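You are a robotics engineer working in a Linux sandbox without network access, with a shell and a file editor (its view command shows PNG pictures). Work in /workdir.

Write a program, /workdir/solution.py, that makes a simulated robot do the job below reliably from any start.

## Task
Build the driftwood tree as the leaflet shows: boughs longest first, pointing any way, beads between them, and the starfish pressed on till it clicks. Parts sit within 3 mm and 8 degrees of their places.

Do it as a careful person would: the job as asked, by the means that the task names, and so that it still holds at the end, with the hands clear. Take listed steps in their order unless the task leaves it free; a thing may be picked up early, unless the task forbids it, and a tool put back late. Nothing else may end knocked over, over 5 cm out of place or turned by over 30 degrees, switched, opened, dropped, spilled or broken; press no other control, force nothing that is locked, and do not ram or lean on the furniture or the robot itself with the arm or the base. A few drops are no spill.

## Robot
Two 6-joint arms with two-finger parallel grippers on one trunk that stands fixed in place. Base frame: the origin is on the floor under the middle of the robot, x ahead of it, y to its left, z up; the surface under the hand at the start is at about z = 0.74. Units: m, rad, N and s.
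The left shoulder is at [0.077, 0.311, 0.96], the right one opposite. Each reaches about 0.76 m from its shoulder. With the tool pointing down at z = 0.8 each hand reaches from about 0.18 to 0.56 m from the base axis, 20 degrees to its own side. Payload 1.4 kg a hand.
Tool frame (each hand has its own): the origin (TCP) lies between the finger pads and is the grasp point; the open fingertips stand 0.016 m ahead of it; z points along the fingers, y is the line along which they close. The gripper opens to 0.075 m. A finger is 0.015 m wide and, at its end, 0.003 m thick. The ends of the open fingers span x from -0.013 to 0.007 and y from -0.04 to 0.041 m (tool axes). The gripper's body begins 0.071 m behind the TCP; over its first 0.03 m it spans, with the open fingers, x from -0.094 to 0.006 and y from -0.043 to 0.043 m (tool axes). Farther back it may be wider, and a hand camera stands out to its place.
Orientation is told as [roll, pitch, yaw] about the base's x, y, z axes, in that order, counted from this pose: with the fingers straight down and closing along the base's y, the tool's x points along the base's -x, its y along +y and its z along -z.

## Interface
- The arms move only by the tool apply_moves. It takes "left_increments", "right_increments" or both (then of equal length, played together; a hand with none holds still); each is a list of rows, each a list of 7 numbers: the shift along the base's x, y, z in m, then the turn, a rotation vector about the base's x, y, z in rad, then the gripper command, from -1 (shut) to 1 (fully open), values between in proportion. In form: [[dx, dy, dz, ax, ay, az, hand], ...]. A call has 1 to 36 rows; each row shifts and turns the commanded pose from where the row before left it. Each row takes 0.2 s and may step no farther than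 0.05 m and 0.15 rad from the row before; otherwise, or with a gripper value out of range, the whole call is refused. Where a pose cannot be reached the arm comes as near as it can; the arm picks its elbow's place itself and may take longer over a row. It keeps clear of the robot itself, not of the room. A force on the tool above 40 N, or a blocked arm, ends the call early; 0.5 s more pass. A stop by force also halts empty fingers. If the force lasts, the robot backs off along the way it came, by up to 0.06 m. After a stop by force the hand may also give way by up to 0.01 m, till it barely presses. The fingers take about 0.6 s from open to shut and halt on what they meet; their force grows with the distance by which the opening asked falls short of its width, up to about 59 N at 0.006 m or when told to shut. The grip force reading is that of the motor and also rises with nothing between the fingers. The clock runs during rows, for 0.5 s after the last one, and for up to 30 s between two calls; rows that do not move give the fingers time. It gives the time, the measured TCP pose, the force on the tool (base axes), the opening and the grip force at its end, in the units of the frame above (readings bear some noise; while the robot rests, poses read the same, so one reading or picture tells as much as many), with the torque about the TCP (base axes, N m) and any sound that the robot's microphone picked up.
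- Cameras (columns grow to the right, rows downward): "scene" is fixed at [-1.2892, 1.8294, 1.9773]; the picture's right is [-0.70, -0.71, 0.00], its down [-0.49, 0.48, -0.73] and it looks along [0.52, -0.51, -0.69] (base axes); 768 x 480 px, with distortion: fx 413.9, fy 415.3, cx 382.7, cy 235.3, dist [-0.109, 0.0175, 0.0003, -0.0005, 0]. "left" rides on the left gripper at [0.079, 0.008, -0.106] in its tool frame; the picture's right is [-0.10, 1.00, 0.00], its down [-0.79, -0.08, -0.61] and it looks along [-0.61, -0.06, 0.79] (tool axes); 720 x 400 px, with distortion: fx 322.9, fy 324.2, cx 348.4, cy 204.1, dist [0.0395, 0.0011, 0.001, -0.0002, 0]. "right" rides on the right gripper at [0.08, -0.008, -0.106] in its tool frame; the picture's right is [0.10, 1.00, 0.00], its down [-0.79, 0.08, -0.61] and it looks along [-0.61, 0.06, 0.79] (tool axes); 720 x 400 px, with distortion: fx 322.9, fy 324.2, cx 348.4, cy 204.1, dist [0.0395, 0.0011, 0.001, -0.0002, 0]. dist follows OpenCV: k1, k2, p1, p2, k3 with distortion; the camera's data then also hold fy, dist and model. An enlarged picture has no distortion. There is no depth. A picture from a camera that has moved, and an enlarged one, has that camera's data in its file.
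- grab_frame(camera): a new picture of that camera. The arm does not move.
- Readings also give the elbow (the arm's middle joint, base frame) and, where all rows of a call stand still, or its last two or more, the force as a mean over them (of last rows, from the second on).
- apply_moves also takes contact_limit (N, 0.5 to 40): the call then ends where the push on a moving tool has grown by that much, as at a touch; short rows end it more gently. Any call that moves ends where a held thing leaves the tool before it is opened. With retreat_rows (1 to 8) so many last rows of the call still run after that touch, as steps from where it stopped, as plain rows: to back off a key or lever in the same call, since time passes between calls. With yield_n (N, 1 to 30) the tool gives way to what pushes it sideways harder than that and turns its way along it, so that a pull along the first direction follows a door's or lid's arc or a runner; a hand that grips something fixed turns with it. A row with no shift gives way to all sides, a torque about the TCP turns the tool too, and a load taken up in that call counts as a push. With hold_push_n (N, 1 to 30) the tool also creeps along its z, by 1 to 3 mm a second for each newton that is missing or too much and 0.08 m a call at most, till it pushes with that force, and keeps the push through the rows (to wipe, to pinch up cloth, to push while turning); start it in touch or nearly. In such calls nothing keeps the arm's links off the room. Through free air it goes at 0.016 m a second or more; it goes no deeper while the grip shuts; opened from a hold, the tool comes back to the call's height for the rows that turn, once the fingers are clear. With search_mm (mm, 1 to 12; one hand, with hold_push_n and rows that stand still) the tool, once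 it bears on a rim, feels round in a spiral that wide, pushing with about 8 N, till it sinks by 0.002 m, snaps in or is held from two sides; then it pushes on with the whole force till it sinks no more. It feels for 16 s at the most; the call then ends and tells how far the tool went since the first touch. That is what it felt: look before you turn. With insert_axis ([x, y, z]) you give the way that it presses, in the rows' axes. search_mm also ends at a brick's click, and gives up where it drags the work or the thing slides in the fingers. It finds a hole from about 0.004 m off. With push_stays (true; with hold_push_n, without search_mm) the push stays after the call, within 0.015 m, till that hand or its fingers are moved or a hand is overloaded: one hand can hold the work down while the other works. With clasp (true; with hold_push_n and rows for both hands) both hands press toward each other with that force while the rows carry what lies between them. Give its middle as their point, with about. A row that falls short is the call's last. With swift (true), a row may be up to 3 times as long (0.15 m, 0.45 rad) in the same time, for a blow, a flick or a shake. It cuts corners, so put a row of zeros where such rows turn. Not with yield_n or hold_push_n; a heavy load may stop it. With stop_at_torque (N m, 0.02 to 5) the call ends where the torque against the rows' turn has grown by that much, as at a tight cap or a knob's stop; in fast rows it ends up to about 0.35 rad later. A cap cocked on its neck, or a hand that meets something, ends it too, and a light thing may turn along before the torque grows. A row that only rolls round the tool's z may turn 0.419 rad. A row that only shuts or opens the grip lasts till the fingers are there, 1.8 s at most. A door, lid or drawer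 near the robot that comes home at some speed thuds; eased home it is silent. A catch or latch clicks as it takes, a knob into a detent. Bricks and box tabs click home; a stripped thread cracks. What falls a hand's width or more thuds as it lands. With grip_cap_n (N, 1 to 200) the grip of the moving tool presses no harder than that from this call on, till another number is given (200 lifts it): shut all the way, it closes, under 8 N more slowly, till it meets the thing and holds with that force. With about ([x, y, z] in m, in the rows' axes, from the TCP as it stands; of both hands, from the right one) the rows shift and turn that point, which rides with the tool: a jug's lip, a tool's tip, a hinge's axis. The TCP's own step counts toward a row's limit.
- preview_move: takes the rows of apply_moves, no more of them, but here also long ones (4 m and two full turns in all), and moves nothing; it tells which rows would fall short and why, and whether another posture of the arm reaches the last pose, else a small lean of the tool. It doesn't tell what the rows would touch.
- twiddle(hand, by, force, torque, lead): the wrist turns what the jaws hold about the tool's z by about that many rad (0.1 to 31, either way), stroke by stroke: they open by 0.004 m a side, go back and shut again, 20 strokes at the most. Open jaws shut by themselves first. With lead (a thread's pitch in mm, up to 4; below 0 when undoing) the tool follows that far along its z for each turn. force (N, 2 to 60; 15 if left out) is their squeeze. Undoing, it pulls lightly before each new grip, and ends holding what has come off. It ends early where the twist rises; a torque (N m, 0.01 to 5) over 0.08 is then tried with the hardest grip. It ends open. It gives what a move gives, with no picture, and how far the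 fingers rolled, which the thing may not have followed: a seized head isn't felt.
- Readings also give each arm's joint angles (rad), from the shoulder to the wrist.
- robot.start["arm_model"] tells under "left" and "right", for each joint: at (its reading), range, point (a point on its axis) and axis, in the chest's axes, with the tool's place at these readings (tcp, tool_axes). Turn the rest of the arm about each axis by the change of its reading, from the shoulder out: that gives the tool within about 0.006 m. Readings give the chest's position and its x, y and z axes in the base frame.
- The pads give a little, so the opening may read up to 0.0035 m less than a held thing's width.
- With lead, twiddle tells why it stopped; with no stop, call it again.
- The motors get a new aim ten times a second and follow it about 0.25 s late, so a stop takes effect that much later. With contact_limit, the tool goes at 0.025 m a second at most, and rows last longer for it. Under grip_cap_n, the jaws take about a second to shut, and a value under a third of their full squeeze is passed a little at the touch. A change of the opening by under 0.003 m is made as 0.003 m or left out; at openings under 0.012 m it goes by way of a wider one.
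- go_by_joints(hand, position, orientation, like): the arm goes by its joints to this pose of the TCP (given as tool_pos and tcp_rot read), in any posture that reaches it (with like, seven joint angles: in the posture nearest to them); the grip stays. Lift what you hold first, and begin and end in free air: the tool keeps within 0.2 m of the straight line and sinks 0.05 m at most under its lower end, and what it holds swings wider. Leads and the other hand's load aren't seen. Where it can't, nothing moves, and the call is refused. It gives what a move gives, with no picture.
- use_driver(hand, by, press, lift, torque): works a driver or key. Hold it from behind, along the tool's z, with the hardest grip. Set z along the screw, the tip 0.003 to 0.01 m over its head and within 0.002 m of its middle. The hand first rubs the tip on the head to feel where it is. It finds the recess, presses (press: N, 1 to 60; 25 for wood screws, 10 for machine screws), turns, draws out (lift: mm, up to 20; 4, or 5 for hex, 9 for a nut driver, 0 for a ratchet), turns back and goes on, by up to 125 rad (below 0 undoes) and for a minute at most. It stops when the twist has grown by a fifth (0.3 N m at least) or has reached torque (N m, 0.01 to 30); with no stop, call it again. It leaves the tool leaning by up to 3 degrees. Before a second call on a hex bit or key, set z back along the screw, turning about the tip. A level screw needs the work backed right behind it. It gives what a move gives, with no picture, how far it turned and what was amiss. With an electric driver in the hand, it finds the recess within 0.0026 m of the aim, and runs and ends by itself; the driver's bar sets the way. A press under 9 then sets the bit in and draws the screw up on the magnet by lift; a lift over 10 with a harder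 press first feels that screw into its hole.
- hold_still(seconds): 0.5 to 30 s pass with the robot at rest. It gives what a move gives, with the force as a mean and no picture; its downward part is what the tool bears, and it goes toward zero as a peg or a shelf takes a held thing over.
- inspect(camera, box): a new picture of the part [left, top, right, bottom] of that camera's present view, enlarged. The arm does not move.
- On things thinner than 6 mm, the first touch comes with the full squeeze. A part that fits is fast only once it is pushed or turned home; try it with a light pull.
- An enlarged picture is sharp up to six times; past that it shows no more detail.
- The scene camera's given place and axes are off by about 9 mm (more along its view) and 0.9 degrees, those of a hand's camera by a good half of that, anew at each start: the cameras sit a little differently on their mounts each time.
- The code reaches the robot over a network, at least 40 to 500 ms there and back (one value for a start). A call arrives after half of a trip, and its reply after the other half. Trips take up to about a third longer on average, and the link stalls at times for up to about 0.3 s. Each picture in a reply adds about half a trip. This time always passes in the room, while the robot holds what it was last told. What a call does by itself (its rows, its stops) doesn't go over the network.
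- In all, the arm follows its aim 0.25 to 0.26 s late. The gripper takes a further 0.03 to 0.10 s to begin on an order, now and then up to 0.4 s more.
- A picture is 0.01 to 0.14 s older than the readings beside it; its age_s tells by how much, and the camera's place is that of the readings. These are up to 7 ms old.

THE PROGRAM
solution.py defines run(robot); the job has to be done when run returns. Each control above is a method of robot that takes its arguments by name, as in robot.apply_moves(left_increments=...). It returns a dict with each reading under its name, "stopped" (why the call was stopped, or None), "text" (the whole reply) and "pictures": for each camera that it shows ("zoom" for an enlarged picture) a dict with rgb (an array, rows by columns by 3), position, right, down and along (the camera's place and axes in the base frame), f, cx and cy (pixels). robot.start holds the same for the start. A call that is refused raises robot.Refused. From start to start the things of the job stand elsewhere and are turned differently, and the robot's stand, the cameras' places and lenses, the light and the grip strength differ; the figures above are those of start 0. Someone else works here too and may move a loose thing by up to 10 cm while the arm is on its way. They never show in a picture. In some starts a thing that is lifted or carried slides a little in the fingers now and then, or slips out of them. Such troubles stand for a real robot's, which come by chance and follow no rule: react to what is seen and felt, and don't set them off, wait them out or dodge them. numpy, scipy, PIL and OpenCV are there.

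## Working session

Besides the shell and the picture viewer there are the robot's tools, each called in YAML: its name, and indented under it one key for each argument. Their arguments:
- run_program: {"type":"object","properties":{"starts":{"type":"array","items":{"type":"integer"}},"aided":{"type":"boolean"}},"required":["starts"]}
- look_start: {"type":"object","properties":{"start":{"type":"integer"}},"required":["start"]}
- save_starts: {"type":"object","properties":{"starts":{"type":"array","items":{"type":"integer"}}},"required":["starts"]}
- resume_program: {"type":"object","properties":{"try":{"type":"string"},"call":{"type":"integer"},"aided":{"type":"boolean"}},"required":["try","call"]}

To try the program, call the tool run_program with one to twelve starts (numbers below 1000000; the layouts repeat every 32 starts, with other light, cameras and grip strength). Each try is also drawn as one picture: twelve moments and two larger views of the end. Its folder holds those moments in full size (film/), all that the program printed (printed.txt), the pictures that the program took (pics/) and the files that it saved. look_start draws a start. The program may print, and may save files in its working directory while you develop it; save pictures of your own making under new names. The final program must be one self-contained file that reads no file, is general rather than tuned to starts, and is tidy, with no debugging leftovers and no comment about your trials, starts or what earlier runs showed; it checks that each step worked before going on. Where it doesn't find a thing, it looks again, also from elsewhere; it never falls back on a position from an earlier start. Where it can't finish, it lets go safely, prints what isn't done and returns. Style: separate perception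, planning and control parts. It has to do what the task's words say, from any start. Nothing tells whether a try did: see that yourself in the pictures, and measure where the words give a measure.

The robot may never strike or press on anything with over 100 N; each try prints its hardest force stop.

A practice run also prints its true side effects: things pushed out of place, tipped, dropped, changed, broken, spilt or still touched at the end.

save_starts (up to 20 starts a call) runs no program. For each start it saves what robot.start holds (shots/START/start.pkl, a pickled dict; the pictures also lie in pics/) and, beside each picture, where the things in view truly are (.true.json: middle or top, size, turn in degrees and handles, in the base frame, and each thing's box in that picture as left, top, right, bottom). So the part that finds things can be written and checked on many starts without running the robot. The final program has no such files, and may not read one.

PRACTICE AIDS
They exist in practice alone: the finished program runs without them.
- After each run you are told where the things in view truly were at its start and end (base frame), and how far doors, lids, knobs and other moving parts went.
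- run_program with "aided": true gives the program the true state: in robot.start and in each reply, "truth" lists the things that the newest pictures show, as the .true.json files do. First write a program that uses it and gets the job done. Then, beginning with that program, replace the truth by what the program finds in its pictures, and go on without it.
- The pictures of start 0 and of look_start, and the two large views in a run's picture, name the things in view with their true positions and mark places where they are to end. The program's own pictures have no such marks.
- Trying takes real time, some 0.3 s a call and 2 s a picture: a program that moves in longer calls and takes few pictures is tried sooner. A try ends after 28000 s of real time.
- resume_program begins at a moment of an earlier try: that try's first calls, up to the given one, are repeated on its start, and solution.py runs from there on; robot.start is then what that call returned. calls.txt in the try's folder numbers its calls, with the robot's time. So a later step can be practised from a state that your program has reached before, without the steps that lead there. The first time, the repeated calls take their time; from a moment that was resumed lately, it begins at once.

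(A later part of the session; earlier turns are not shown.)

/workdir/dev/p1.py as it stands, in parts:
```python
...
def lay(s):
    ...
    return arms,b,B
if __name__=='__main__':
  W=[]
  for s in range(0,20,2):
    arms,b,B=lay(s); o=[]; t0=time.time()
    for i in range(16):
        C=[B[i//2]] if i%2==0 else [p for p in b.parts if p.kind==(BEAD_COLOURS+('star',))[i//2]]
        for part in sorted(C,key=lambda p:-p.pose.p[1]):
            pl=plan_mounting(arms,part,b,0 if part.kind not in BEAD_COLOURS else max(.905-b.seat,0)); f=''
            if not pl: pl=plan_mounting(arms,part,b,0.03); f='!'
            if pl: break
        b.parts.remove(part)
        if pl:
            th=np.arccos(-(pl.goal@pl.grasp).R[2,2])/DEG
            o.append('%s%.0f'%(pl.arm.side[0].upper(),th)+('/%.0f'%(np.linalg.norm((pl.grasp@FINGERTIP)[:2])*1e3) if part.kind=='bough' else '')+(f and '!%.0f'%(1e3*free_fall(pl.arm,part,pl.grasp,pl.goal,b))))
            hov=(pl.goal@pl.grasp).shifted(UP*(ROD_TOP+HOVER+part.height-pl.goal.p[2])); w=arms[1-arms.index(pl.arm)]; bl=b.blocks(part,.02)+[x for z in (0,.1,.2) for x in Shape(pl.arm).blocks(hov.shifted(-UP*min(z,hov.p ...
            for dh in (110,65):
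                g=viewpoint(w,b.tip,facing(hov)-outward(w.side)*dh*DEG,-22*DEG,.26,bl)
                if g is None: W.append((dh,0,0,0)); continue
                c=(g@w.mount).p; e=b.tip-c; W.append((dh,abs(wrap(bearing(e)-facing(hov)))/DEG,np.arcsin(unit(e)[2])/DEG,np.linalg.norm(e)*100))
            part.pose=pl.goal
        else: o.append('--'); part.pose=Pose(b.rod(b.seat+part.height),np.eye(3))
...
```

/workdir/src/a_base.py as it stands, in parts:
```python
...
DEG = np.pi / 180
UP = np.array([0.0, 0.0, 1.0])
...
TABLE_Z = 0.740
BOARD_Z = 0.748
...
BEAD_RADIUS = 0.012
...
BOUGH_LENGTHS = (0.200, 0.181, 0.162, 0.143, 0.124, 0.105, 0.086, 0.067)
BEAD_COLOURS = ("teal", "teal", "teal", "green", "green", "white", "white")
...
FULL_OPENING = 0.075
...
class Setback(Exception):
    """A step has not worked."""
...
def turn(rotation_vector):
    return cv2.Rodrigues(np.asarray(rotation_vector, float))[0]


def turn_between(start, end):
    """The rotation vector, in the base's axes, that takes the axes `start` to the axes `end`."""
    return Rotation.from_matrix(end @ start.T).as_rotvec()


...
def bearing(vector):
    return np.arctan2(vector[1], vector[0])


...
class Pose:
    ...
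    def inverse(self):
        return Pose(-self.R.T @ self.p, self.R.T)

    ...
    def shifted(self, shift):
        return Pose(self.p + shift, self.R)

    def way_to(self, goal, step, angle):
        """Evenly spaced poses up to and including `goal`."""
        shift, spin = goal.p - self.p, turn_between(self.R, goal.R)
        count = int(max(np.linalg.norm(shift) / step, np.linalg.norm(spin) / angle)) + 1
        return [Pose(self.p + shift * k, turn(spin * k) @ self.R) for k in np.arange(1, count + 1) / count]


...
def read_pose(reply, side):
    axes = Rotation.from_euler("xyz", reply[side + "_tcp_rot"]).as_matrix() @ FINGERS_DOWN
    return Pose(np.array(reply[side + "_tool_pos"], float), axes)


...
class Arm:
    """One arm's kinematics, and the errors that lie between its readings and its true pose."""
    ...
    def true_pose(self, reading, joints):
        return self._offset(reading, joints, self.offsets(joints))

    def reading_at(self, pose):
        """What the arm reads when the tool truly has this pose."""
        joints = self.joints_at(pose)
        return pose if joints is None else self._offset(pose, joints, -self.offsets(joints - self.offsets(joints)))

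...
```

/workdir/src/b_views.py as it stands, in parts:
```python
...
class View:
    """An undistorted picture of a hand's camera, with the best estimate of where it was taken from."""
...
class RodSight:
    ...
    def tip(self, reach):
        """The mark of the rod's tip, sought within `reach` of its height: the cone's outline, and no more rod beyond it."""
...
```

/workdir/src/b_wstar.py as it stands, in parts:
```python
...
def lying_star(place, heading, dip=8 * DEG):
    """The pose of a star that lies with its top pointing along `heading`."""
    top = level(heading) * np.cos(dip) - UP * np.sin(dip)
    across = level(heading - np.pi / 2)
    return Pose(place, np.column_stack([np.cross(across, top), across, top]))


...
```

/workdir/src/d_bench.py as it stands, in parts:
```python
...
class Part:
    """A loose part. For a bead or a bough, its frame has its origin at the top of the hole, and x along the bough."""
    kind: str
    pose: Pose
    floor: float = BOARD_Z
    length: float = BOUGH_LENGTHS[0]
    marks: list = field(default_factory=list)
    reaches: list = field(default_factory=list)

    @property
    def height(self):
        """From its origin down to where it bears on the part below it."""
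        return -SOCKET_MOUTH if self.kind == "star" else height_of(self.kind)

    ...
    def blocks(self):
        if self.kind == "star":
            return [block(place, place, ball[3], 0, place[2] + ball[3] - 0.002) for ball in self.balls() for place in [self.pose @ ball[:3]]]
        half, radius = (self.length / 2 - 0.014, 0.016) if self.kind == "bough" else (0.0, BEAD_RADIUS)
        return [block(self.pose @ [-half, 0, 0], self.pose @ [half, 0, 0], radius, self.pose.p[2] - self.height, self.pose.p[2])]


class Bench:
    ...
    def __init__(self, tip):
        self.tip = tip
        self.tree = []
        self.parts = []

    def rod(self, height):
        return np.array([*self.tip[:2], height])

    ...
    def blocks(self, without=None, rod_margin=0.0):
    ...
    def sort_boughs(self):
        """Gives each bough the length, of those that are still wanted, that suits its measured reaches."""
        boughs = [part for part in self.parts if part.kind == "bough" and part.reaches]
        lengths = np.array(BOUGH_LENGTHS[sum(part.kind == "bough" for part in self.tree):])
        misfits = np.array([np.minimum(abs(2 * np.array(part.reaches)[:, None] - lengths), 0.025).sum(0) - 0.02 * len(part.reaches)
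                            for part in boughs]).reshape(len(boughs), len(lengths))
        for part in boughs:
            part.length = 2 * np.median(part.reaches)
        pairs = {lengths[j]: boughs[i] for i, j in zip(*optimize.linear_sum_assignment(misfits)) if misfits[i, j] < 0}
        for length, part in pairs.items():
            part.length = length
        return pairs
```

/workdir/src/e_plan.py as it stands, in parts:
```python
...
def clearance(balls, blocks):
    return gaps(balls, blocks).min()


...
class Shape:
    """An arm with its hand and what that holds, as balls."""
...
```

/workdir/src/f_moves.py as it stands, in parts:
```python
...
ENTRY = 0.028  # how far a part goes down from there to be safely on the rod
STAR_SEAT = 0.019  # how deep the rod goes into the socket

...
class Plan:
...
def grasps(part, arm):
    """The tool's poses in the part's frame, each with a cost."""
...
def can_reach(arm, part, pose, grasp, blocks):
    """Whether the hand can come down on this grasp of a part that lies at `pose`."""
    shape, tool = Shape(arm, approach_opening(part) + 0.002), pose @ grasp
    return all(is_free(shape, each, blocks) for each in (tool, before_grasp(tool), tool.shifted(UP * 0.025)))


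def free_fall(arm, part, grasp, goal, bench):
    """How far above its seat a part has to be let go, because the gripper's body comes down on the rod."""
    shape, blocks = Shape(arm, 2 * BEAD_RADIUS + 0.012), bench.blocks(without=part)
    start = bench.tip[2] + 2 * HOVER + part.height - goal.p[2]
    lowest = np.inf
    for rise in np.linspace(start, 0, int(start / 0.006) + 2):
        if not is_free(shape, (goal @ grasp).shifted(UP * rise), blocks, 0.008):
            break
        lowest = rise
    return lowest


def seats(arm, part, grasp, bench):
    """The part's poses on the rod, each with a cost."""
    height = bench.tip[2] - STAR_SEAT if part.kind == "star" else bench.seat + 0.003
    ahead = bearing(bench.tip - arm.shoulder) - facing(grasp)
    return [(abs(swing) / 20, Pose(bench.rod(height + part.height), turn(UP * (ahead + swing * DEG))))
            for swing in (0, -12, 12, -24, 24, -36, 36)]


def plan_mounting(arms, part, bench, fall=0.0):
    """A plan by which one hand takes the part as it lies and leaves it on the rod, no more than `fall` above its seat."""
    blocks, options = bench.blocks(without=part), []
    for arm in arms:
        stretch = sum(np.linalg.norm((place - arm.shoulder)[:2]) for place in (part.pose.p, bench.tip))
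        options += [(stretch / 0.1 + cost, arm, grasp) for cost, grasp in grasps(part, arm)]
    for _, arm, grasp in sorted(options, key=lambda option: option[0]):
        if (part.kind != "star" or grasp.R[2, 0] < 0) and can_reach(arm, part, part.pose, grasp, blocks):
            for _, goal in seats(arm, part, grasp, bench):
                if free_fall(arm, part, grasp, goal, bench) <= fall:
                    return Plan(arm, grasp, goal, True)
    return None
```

View /workdir/pics/a.png

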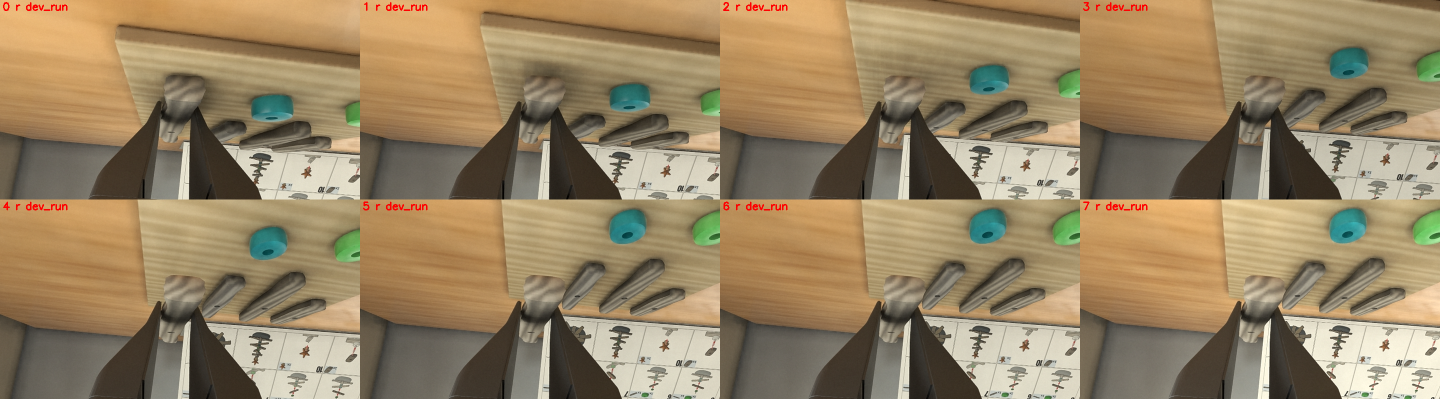

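```bash
cd /workdir && cat > src/g_control.py <<'E'


# ======================================================================================
# Control
# ======================================================================================

GENTLE, BRISK = 0.002, 0.007  # by how much one row's step may differ from the step before
STILL = np.zeros(6)


def eased(poses, pace):
    """Poses along the same way, one for each row, whose steps grow and shrink smoothly."""
    shifts = [b.p - a.p for a, b in zip(poses, poses[1:])]
    spins = [turn_between(a.R, b.R) for a, b in zip(poses, poses[1:])]
    ends = np.cumsum([0] + [max(np.linalg.norm(shift), 0.25 * np.linalg.norm(spin), 1e-6) for shift, spin in zip(shifts, spins)])
    count = int(np.pi * max(np.sqrt(ends[-1] / 2 / pace), ends[-1] / 0.07)) + 1
    stations = np.interp(ends[-1] * (1 - np.cos(np.arange(1, count + 1) * np.pi / count)) / 2, ends, np.arange(len(ends)))
    pieces = np.minimum(stations.astype(int), len(shifts) - 1)
    return [Pose(poses[i].p + shifts[i] * share, turn(spins[i] * share) @ poses[i].R) for i, share in zip(pieces, stations - pieces)]


class Hand:
    """Moves one arm, works its fingers and takes its camera's pictures. Poses are true poses."""

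    def __init__(self, robot, side):
        self.robot, self.side = robot, side
        self.arm = Arm(robot.start, side)
        self.grip = 1.0
        self.part = None
        self.held = None  # the pose of that part in the tool's frame
        self._note(robot.start)

    def _note(self, reply):
        self.reply, self.reading = reply, read_pose(reply, self.side)
        self.joints = np.array(reply[self.side + "_joint angles"])[Arm.JOINTS]
        self.opening = reply[self.side + "_gripper_width"]
        self.force = np.array(reply[self.side + "_contact_force"])

    @property
    def pose(self):
        return self.arm.true_pose(self.reading, self.joints)

    @property
    def shape(self):
        if self.part is None:
            return Shape(self.arm, self.opening)
        balls = self.part.balls()
        return Shape(self.arm, self.opening, [np.column_stack([self.held @ balls[:, :3], balls[:, 3]])])

    @property
    def emptied(self):
        """Whether the fingers have lost the part that they had."""
        return self.part is not None and self.opening < 0.006

    def play(self, steps, **options):
        """Plays shifts and turns. Tells whether they ran to their end."""
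        for first in range(0, len(steps), 36):
            rows = [[*map(float, step), float(self.grip)] for step in steps[first:first + 36]]
            self._note(self.robot.apply_moves(**{self.side + "_increments": rows}, **options))
            if self.emptied:
                raise Setback(f"the {self.part.kind} has slipped out of the {self.side} hand")
            if self.reply["stopped"]:
                return False
        return True

    def follow(self, *legs, pace=GENTLE, **options):
        """Goes through the poses of each leg, and comes softly to rest at its end."""
        start = self.pose
        here, steps = self.arm.reading_at(start), []
        for leg in legs:
            for pose in eased([start, *leg], pace):
                for there in here.way_to(self.arm.reading_at(pose), 0.048, 0.145):
                    steps.append(np.r_[there.p - here.p, turn_between(here.R, there.R)])
                    here = there
            start = leg[-1]
        return self.play(steps + [STILL], **options)

    def move(self, goal, **options):
        return self.follow([goal], **options)

    def arrive(self, goal, tolerance, tries=4):
        """Moves to `goal`, and takes up what the soft joints have left of the way."""
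        for _ in range(tries):
            if np.linalg.norm(goal.p - self.pose.p) < tolerance and np.linalg.norm(turn_between(self.pose.R, goal.R)) < 1.2 * DEG:
                return
            if not self.move(goal):
                raise Setback(f"the {self.side} hand was stopped: {self.reply['stopped']}")

    def open(self, opening):
        self.part, self.grip = None, np.clip(2 * opening / FULL_OPENING - 1, -1, 1)
        self.play([STILL] * 2)

    def close_on(self, part, force):
        self.grip = -1.0
        self.play([STILL] * 2, grip_cap_n=force)
        self.part, self.held = part, self.pose.inverse() @ part.pose

    def look(self, points=None):
        """A picture that takes in these points, or all that the camera sees."""
        low, high = np.zeros(2), self.arm.frame_size
        if points is not None:
            local = (self.pose @ self.arm.mount).local(points)
            pixels = local[:, :2] / np.maximum(local[:, 2:], 0.02) * self.arm.lens[0] + self.arm.lens[1:]
            low = np.clip(pixels.min(0), 0, self.arm.frame_size - [120, 66])
            high = np.clip(pixels.max(0), low + [120, 66], self.arm.frame_size)
        reply = self.robot.inspect(camera=self.side, box=[int(edge) for edge in (*low, *high)])
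        view = View(reply["pictures"]["zoom"], self.arm, self.joints, self.opening)
        self.reading = view.reading
        return view
E
python3 - <<'E'
p='/workdir/src/f_moves.py'; s=open(p).read()
i=s.index('def plan_mounting(')
s=s[:i]+'''def grasp_options(arms, part, bench):
    """The arms and grasps that might take a part, the easiest first."""
    options = []
    for arm in arms:
        stretch = sum(np.linalg.norm((place - arm.shoulder)[:2]) for place in (part.pose.p, bench.tip))
        if np.linalg.norm((part.pose.p - arm.shoulder)[:2]) < 0.76:
            options += [(stretch / 0.1 + cost, arm, grasp) for cost, grasp in grasps(part, arm)]
    return [option[1:] for option in sorted(options, key=lambda option: option[0])]


def plan_mounting(arms, part, bench, blocks):
    """A plan by which one hand takes the part as it lies and leaves it on the rod."""
    fall = max(bench.tip[2] - 0.08 - bench.seat, 0) if part.kind in BEAD_COLOURS else 0.0
    for arm, grasp in grasp_options(arms, part, bench):
        if (part.kind != "star" or grasp.R[2, 0] < 0) and can_reach(arm, part, part.pose, grasp, blocks):
            for goal in seats(arm, part, grasp, bench):
                if free_fall(arm, part, grasp, goal, bench, blocks) <= fall:
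                    return Plan(arm, grasp, goal, True)
    return None


def resting_places(part, bench, blocks):
    """The part as it would lie at free places on the bare table before the stand, or where another part has lain."""
    turns = [0.0] if part.kind in BEAD_COLOURS else np.array([0, -1, 1, -2, 2, -3, 3, -4, 4, -5, 5, 6]) * 30 * DEG
    spots = [(np.array([bench.tip[0] - back, bench.tip[1] + aside, TABLE_Z]), heading, True)
             for heading in turns for back in (0.155, 0.19) for aside in (-0.07, -0.14, 0.0, 0.07, -0.21, 0.14)]
    spots += [(place, heading + flip, False) for place, heading in bench.vacated for flip in (0, np.pi) if part.kind != "star"]
    for place, heading, bare in spots:
        pose = lying_star(place + UP * 0.0105, heading, 14 * DEG) if part.kind == "star" else Pose(place + UP * part.height, turn(UP * heading))
        laid = Part(part.kind, pose, place[2], part.length)
        balls = laid.balls()
        balls = np.column_stack([(pose @ balls[:, :3])[:, :2], np.full(len(balls), BOARD_Z + 0.03), balls[:, 3]])
        back, aside = (bench.tip - balls[:, :3])[:, :2].T
        on_table = np.all((back < 0.235) & ((back > 0.125) | (abs(aside) < 0.08)))
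        if (on_table or not bare) and clearance(balls, [each + [0, 0, 0, 0, 0, 0, 0.03 * (each[6] > TABLE_Z)] for each in blocks]) > 0.018:
            yield laid


def can_lay(arm, part, grasp, laid, blocks):
    return can_reach(arm, part, laid.pose.shifted(UP * 0.004), grasp, blocks)


def plan_relay(arms, part, bench, blocks):
    """A plan by which a hand lays the part down so that it can then be taken to the rod."""
    takers = list(itertools.islice((option for option in grasp_options(arms, part, bench)
                                    if can_reach(option[0], part, part.pose, option[1], blocks)), 24))
    for laid in resting_places(part, bench, blocks):
        taker = next(((arm, grasp) for arm, grasp in takers if can_lay(arm, part, grasp, laid, blocks)), None)
        if taker and plan_mounting(arms, laid, bench, blocks):
            return Plan(*taker, laid.pose, False)
    return None
'''
s=s.replace('''def free_fall(arm, part, grasp, goal, bench):''','''def free_fall(arm, part, grasp, goal, bench, blocks):''')
s=s.replace('''    shape, blocks = Shape(arm, 2 * BEAD_RADIUS + 0.012), bench.blocks(without=part)
''','''    shape = Shape(arm, 2 * BEAD_RADIUS + 0.012)
''')
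s=s.replace('''    """The part's poses on the rod, each with a cost."""''','''    """The part's poses on the rod, the easiest first."""''')
s=s.replace('''    return [(abs(swing) / 20, Pose(bench.rod(height + part.height), turn(UP * (ahead + swing * DEG))))
            for swing in (0, -12, 12, -24, 24, -36, 36)]''','''    return [Pose(bench.rod(height + part.height), turn(UP * (ahead + swing * DEG))) for swing in (0, -12, 12, -24, 24, -36, 36)]''')
s=s.replace("STAR_SEAT = 0.019","STAR_SEAT = 0.018")
open(p,'w').write(s)
p='/workdir/src/d_bench.py'; s=open(p).read()
s=s.replace("length: float = BOUGH_LENGTHS[0]","length: float = 0.03")
s=s.replace('''        self.parts = []
''','''        self.parts = []
        self.vacated = []  # where boughs have lain, and their headings
''')
s=s.replace("np.minimum(abs(2 * np.array(part.reaches)[:, None] - lengths), 0.025).sum(0) - 0.02 * len(part.reaches)","(np.minimum(abs(2 * np.array(part.reaches)[:, None] - lengths), 0.018) - 0.012).sum(0)")
s=s.replace("optimize.linear_sum_assignment(misfits))","optimize.linear_sum_assignment(np.minimum(misfits, 0)))")
open(p,'w').write(s)
p='/workdir/dev/p1.py'; s=open(p).read()
s=s[:s.index("if __name__")]+'''if __name__=='__main__':
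  for s in eval(sys.argv[1]):
    arms,b,B=lay(s); o=[]; t0=time.time()
    for i in range(16):
        C=[B[i//2]] if i%2==0 else [p for p in b.parts if p.kind==(BEAD_COLOURS+('star',))[i//2]]
        for part in sorted(C,key=lambda p:-p.pose.p[1]):
            pl=plan_mounting(arms,part,b,b.blocks(part))
            if pl: break
        if not pl:
            t1=time.time(); pl=plan_relay(arms,part,b,b.blocks(part))
            if pl:
                o.append('(%s %s %.0f %.0fs)'%(pl.arm.side[0],(pl.goal.p-b.tip)[:2].round(2),bearing(pl.goal.R[:,2 if part.kind=='star' else 0])/DEG,time.time()-t1)); part.pose=pl.goal; part.floor=TABLE_Z; pl=plan_mounting(arms,part,b,b.blocks(part))
        b.parts.remove(part)
        if pl:
            th=np.arccos(-(pl.goal@pl.grasp).R[2,2])/DEG
            o.append('%s%.0f'%(pl.arm.side[0].upper(),th)); part.pose=pl.goal
        else: o.append('--'); part.pose=Pose(b.rod(b.seat+part.height),np.eye(3))
        b.tree.append(part)
    print(s,b.tip[:2].round(2),*o[12:],'--' in o,'%.0fs'%(time.time()-t0))
'''
open(p,'w').write(s)
E
python3 dev/p1.py "[0,2,3,7,11,16,19]"
```

```text
0 [0.49 0.14] L32 L37 L37 (r [-0.16 -0.07] -30 0s) L90 False 5s
2 [ 0.51 -0.  ] R32 L37 L37 (r [-0.16 -0.14] 0 0s) R90 False 6s
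3 [0.44 0.14] L37 L37 L37 (r [-0.16 -0.07] 0 0s) L90 False 6s
7 [0.47 0.04] R37 L37 L37 R98 False 7s
11 [0.39 0.19] L37 L37 L37 -- True 7s
16 [0.5  0.14] L37 L37 -- L90 True 5s
19 [0.48 0.09] L41 L37 L37 -- True 5s
```

```bash
cd /workdir && ls -la . src dev
```

```text
.:
total 116
drwxr-xr-x  9 agent agent  4096 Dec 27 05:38 .
drwxr-xr-x 22 root  root   4096 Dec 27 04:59 ..
drwxr-xr-x  2 agent agent  4096 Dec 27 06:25 __pycache__
drwxr-xr-x  2 agent agent  4096 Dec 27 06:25 dev
drwxr-xr-x  2 agent agent  4096 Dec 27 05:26 pics
drwxr-xr-x 39 agent agent  4096 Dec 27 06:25 runs
drwxr-xr-x 22 agent agent  4096 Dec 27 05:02 shots
-rw-r--r--  1 agent agent 75806 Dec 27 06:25 solution.py
drwxr-xr-x  2 agent agent  4096 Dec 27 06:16 src
drwxr-xr-x  3 agent agent  4096 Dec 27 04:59 start0

dev:
total 5412
drwxr-xr-x 2 agent agent    4096 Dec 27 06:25 .
drwxr-xr-x 9 agent agent    4096 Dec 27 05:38 ..
-rw-r--r-- 1 agent agent  825450 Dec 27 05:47 D.pkl
-rwxr-xr-x 1 agent agent     171 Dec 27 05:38 build.sh
-rw-r--r-- 1 agent agent  397121 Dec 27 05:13 cal1.pkl
-rw-r--r-- 1 agent agent    2987 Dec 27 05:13 cal1.py
-rw-r--r-- 1 agent agent    1353 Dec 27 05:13 cal2.py
-rw-r--r-- 1 agent agent 1055272 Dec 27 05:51 cals.pkl
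-rw-r--r-- 1 agent agent    1050 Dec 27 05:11 e1.py
-rw-r--r-- 1 agent agent     495 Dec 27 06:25 e10.py
-rw-r--r-- 1 agent agent     994 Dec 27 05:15 e2.py
-rw-r--r-- 1 agent agent    1093 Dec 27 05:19 e3.py
-rw-r--r-- 1 agent agent    3523 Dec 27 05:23 e4.py
-rw-r--r-- 1 agent agent    2142 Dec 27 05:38 e5.py
-rw-r--r-- 1 agent agent     100 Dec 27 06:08 e6.py
-rw-r--r-- 1 agent agent    1027 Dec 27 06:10 e7.py
-rw-r--r-- 1 agent agent    1785 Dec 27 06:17 e8.py
-rw-r--r-- 1 agent agent     690 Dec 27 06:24 e9.py
-rw-r--r-- 1 agent agent    3301 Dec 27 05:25 gtcal.pkl
-rw-r--r-- 1 agent agent    1990 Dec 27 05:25 gtcal.py
-rw-r--r-- 1 agent agent    2551 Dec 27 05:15 h.py
-rw-r--r-- 1 agent agent    1686 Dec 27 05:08 kin.py
-rw-r--r-- 1 agent agent   51550 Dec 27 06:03 lay.pkl
-rw-r--r-- 1 agent agent    2799 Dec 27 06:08 ld.py
-rw-r--r-- 1 agent agent    3497 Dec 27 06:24 log.py
-rw-r--r-- 1 agent agent     597 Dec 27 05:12 mont.py
-rw-r--r-- 1 agent agent    1960 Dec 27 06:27 p1.py
-rw-r--r-- 1 agent agent    1233 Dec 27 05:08 pnp0.py
-rw-r--r-- 1 agent agent 3030296 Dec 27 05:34 rows.pkl
-rw-r--r-- 1 agent agent       0 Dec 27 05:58 starfit.pkl
-rw-r--r-- 1 agent agent     237 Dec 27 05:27 t1.py
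-rw-r--r-- 1 agent agent    1321 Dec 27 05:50 t10.py
-rw-r--r-- 1 agent agent    1909 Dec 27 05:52 t11.py
-rw-r--r-- 1 agent agent    1366 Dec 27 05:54 t12.py
-rw-r--r-- 1 agent agent     823 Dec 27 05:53 t13.py
-rw-r--r-- 1 agent agent    1048 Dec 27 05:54 t14.py
-rw-r--r-- 1 agent agent    1806 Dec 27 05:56 t15.py
-rw-r--r-- 1 agent agent    1809 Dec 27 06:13 t16.py
-rw-r--r-- 1 agent agent     480 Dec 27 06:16 t17.py
-rw-r--r-- 1 agent agent     540 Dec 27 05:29 t2.py
-rw-r--r-- 1 agent agent     258 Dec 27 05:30 t3.py
-rw-r--r-- 1 agent agent    1020 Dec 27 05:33 t4.py
-rw-r--r-- 1 agent agent    2158 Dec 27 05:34 t5.py
-rw-r--r-- 1 agent agent     415 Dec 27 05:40 t6.py
-rw-r--r-- 1 agent agent    1315 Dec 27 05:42 t7.py
-rw-r--r-- 1 agent agent    1919 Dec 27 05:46 t8.py
-rw-r--r-- 1 agent agent     646 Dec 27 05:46 t9.py
-rw-r--r-- 1 agent agent     642 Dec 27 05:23 t_ik.py
-rw-r--r-- 1 agent agent     404 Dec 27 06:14 v.py

src:
total 100
drwxr-xr-x 2 agent agent  4096 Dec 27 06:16 .
drwxr-xr-x 9 agent agent  4096 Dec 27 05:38 ..
-rw-r--r-- 1 agent agent 10246 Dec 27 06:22 a_base.py
-rw-r--r-- 1 agent agent  2006 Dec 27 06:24 b_vheld.py
-rw-r--r-- 1 agent agent 16323 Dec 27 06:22 b_views.py
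-rw-r--r-- 1 agent agent  6812 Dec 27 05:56 b_wstar.py
-rw-r--r-- 1 agent agent  4944 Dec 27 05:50 c_calib.py
-rw-r--r-- 1 agent agent  5841 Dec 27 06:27 d_bench.py
-rw-r--r-- 1 agent agent  5951 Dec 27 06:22 e_plan.py
-rw-r--r-- 1 agent agent  7293 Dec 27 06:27 f_moves.py
-rw-r--r-- 1 agent agent  5054 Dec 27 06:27 g_control.py
-rw-r--r-- 1 agent agent 10452 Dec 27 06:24 h_job.py
```

```bash
cd /workdir && cat src/a_base.py src/b_vheld.py
```

```text
"""Builds the driftwood tree with a two-armed robot.

The left hand threads every part on the rod while the right hand's camera watches from the side.
Parts that the left hand cannot take as they lie are first laid down where it can.
Sections: constants, geometry, perception, planning, control, the job. Units: m, rad, N.
"""
import functools
import itertools
from dataclasses import dataclass, field

import cv2
import numpy as np
from scipy import ndimage, optimize
from scipy.spatial.transform import Rotation

# ======================================================================================
# Constants: the kit as its leaflet lists it, and the hand
# ======================================================================================

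DEG = np.pi / 180
UP = np.array([0.0, 0.0, 1.0])
SIDES = ("left", "right")

WORK_MIDDLE = np.array([0.46, 0.05, 0.75])  # the part of the table that the hands can reach
WORK_HALF = (0.28, 0.65)
TABLE_Z = 0.740
BOARD_Z = 0.748
STONE_Z = 0.770
STONE_RADIUS = 0.074
ROD_TOP = 0.985
ROD_RADIUS = 0.003
ROD_CONE = 0.006
ROD_FLAT = 0.001
HOLE_RADIUS = 0.0037
BEAD_RADIUS = 0.012
BEAD_HEIGHT = 0.012
BOUGH_WIDTH = 0.024
BOUGH_HEIGHT = 0.014
BOUGH_LENGTHS = (0.200, 0.181, 0.162, 0.143, 0.124, 0.105, 0.086, 0.067)
BEAD_COLOURS = ("teal", "teal", "teal", "green", "green", "white", "white")

# The starfish's frame: its origin is the star's middle, z points away from the socket, x stands on the star's faces.
STAR_RADIUS = 0.0345
STAR_NOTCH = 0.013
STAR_TIP_WIDTH = 0.006
STAR_THICKNESS = 0.005
SOCKET_RADIUS = 0.012
SOCKET_MOUTH = -0.037
SOCKET_SHOULDER = -0.018

FULL_OPENING = 0.075
FINGER_LENGTH = 0.087
FINGERTIP = np.array([0.006, 0.0, 0.016])  # the corner of a finger's end that faces the hand's camera
FINGERTIP_HALF_THICKNESS = 0.0012


class Setback(Exception):
    """A step has not worked."""


# ======================================================================================
# Geometry
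# ======================================================================================

def unit(vector):
    return vector / np.linalg.norm(vector, axis=-1, keepdims=True)


def turn(rotation_vector):
    return cv2.Rodrigues(np.asarray(rotation_vector, float))[0]


def turn_between(start, end):
    """The rotation vector, in the base's axes, that takes the axes `start` to the axes `end`."""
    return Rotation.from_matrix(end @ start.T).as_rotvec()


def wrap(angle, period=2 * np.pi):
    return (angle + period / 2) % period - period / 2


def level(heading):
    """The level unit vector that points this way."""
    return np.array([np.cos(heading), np.sin(heading), 0.0])


def bearing(vector):
    return np.arctan2(vector[1], vector[0])


def angle_about(axis, start, end):
    start, end = start - axis * (axis @ start), end - axis * (axis @ end)
    return np.arctan2(axis @ np.cross(start, end), start @ end)


FINGERS_DOWN = np.diag([-1.0, 1.0, -1.0])


def tool_axes(heading, pitch, roll=0.0):
    """Tool axes with the camera looking along `heading` and the fingers raised forward from straight down."""
    return turn([0, 0, heading]) @ turn([roll, 0, 0]) @ turn([0, -pitch, 0]) @ FINGERS_DOWN


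@dataclass(frozen=True)
class Pose:
    p: np.ndarray
    R: np.ndarray

    @staticmethod
    def placing(point, place, axes):
        """The pose with these axes that brings `point` of its own frame to `place`."""
        return Pose(place - axes @ point, axes)

    def __matmul__(self, other):
        if isinstance(other, Pose):
            return Pose(self @ other.p, self.R @ other.R)
        return np.asarray(other) @ self.R.T + self.p

    def inverse(self):
        return Pose(-self.R.T @ self.p, self.R.T)

    def local(self, points):
        return (np.asarray(points) - self.p) @ self.R

    def shifted(self, shift):
        return Pose(self.p + shift, self.R)

    def way_to(self, goal, step, angle):
        """Evenly spaced poses up to and including `goal`."""
        shift, spin = goal.p - self.p, turn_between(self.R, goal.R)
        count = int(max(np.linalg.norm(shift) / step, np.linalg.norm(spin) / angle)) + 1
        return [Pose(self.p + shift * k, turn(spin * k) @ self.R) for k in np.arange(1, count + 1) / count]


def corners(centre, half):
    """The eight corners of an upright box."""
    return centre + np.array(list(itertools.product((-1, 1), repeat=3))) * half


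def block(start, end, radius, bottom, top):
    """An obstacle: all between two heights that lies within `radius` of a level line."""
    return np.array([*start[:2], *end[:2], radius, bottom, top])


def row_of_balls(start, end, radius, spacing):
    count = int(np.linalg.norm(np.subtract(end, start)) / spacing) + 2
    return np.column_stack([np.linspace(start, end, count), np.full(count, radius)])


def read_pose(reply, side):
    axes = Rotation.from_euler("xyz", reply[side + "_tcp_rot"]).as_matrix() @ FINGERS_DOWN
    return Pose(np.array(reply[side + "_tool_pos"], float), axes)


def picture_pose(picture):
    axes = Rotation.from_matrix(np.column_stack([picture["right"], picture["down"], picture["along"]]))
    return Pose(np.array(picture["position"], float), axes.as_matrix())


class Arm:
    """One arm's kinematics, and the errors that lie between its readings and its true pose."""

    JOINTS = [0, 1, 3, 4, 5, 6]
    MIDDLE = np.array([0.0, 0.3, 1.3, 1.0, np.pi / 2, 0.0])
    SAG = np.array([0.0, 0.0, -0.007, -0.014, -0.021, 0.0])  # what the joints give way, per radian from the middle
    ERROR_SPREAD = np.r_[np.array([0.7, 1.6, 1.7, 2.2, 1.4, 1.5]) * DEG, np.full(3, 0.5 * DEG), 0.006, 0.004, 0.006,
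                         0.02, 0.02, 0.006, 0.006, 0.013, 0.011]

    def __init__(self, start, side):
        model, chest = start["arm_model"][side], np.array(start["chest position"])
        self.side = side
        self.at = np.array(model["at"])[self.JOINTS]
        self.limits = np.array(model["range"])[self.JOINTS]
        self.points = np.array(model["point"])[self.JOINTS] + chest
        self.axes = unit(np.array(model["axis"])[self.JOINTS])
        self.tool = Pose(np.array(model["tcp"]) + chest, Rotation.from_matrix(np.array(model["tool_axes"]).T).as_matrix())
        self.shoulder = self.points[0]
        self.wrist = self.points[5] + self.axes[5] * (self.axes[5] @ (self.points[4] - self.points[5]))
        picture = start["pictures"][side]
        self.told_mount = read_pose(start, side).inverse() @ picture_pose(picture)
        self.lens = np.array([picture["f"], picture["cx"], picture["cy"]])
        self.frame_size = np.array(picture["rgb"].shape[1::-1])
        self.errors = np.zeros(len(self.ERROR_SPREAD))  # joint offsets, the camera mount's turn and shift, joint gains

    @property
    def mount(self):
        return Pose(self.told_mount.p + self.errors[9:12], turn(self.errors[6:9]) @ self.told_mount.R)

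    def chain(self, joints):
        """The tool's pose and the places of the joints at these joint angles."""
        shift, axes, places = np.zeros(3), np.eye(3), []
        for point, axis, angle in zip(self.points, self.axes, joints - self.at):
            places.append(axes @ point + shift)
            axes = axes @ turn(axis * angle)
            shift = places[-1] - axes @ point
        return Pose(shift, axes) @ self.tool, np.array(places)

    def joints_at(self, pose):
        """The joint angles for this pose of the tool, limits aside; None if it is too far away."""
        motion = pose @ self.tool.inverse()
        change = np.zeros(6)
        wrist = motion @ self.wrist - self.shoulder
        change[0] = angle_about(self.axes[0], self.wrist - self.shoulder, wrist)
        back = turn(-self.axes[0] * change[0])
        wrist, spin, hinge = back @ wrist + self.shoulder, back @ motion.R, self.axes[1]
        sense = np.sign(self.axes[4] @ np.cross(hinge, self.axes[5]))
        pitch = angle_about(hinge, self.axes[4], sense * np.cross(hinge, spin @ self.axes[5]))
        span = wrist - turn(hinge * pitch) @ (self.wrist - self.points[3]) - self.points[1]
        upper, fore = self.points[2] - self.points[1], self.points[3] - self.points[2]
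        cosine = (span @ span - upper @ upper - fore @ fore) / (2 * np.linalg.norm(upper) * np.linalg.norm(fore))
        if abs(cosine) >= 1:
            return None
        change[2] = np.arccos(cosine) - angle_about(hinge, upper, fore)
        change[1] = angle_about(hinge, upper + turn(hinge * change[2]) @ fore, span)
        change[3] = pitch - change[1] - change[2]
        spin = turn(-hinge * pitch) @ spin
        change[4] = angle_about(self.axes[4], self.axes[5], spin @ self.axes[5])
        spin = turn(-self.axes[4] * change[4]) @ spin
        change[5] = angle_about(self.axes[5], self.axes[4], spin @ self.axes[4])
        return wrap(self.at + change)

    def slack(self, pose):
        """How far the nearest joint is from its end when the tool truly has this pose."""
        joints = self.joints_at(pose)
        if joints is None:
            return -1.0
        joints = joints - self.offsets(joints)
        return min(np.min(joints - self.limits[:, 0]), np.min(self.limits[:, 1] - joints), joints[2] - 0.3)

    def offsets(self, joints):
        return self.errors[:6] + (self.SAG + self.errors[12:]) * (joints - self.MIDDLE)

    def _offset(self, pose, joints, offsets):
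        return self.chain(joints + offsets)[0] @ self.chain(joints)[0].inverse() @ pose

    def true_pose(self, reading, joints):
        return self._offset(reading, joints, self.offsets(joints))

    def reading_at(self, pose):
        """What the arm reads when the tool truly has this pose."""
        joints = self.joints_at(pose)
        return pose if joints is None else self._offset(pose, joints, -self.offsets(joints - self.offsets(joints)))

    def aimed(self, target, heading, elevation, distance, below=16 * DEG):
        """The tool pose whose camera looks down on `target`, which shows `below` its line of sight."""
        sight = self.mount.R[:, 2]
        pitch = np.pi / 2 - elevation - np.arctan2(-sight[0], sight[2]) + below
        place = target - distance * (level(heading) * np.cos(elevation) - UP * np.sin(elevation))
        return Pose.placing(self.mount.p, place, tool_axes(heading, pitch))


def facing_sheet(view, centre, half, step):
    """An upright patch of a view, square to the line of sight."""
    sight = unit(centre - view.camera.p)
    right = unit(np.cross(sight, UP))
    return Sheet(view, centre, np.cross(sight, right), right, half, step, hidden=[])


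def mean_over(image, area):
    return cv2.filter2D(image, -1, (area / area.sum()).astype(np.float32), borderType=cv2.BORDER_REPLICATE)


def find_slanted_hole(view, guess, reach):
    """The pixel of a hole near `guess` that is seen at a low angle, and its contrast."""
    sheet = facing_sheet(view, guess, (reach + 0.005, reach + 0.007), 0.0002)
    value = sheet.tones.mean(2)
    down, right = np.mgrid[-20:21, -30:31] * sheet.step
    steepness = abs(unit(view.camera.p - guess)[2])
    response = np.zeros_like(value)
    for squash, slant in itertools.product(np.maximum(steepness + np.array([-0.08, 0.0, 0.1]), 0.08), (-0.1, 0.0, 0.1)):
        high = down - slant * right
        inner = np.hypot(right / HOLE_RADIUS, high / (HOLE_RADIUS * squash)) < 0.92
        near, far = (np.hypot(right / (HOLE_RADIUS + gap), high / (HOLE_RADIUS * squash + gap)) < 1 for gap in (0.0003, 0.001))
        rim = far & ~near
        steps = [mean_over(value, rim & side) - mean_over(value, inner & side)
                 for side in (high > 0, high < 0, right > 0.002, right < -0.002)]
        response = np.maximum(response, 0.6 * np.min(steps, 0) + 0.4 * np.mean(steps, 0))
    response *= np.hypot(*np.meshgrid(sheet.v, sheet.u)) < reach
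    row, column = np.unravel_index(response.argmax(), response.shape)
    return view.project(sheet.place(row, column)), response.max()


def solve_offset(measures):
    """The level offset that fits these measures, each a direction and the offset along it."""
    directions = np.array([direction[:2] for direction, _ in measures])
    offset = np.linalg.solve(directions.T @ directions + 0.01 * np.eye(2), directions.T @ [value for _, value in measures])
    return np.append(offset, 0.0)
```

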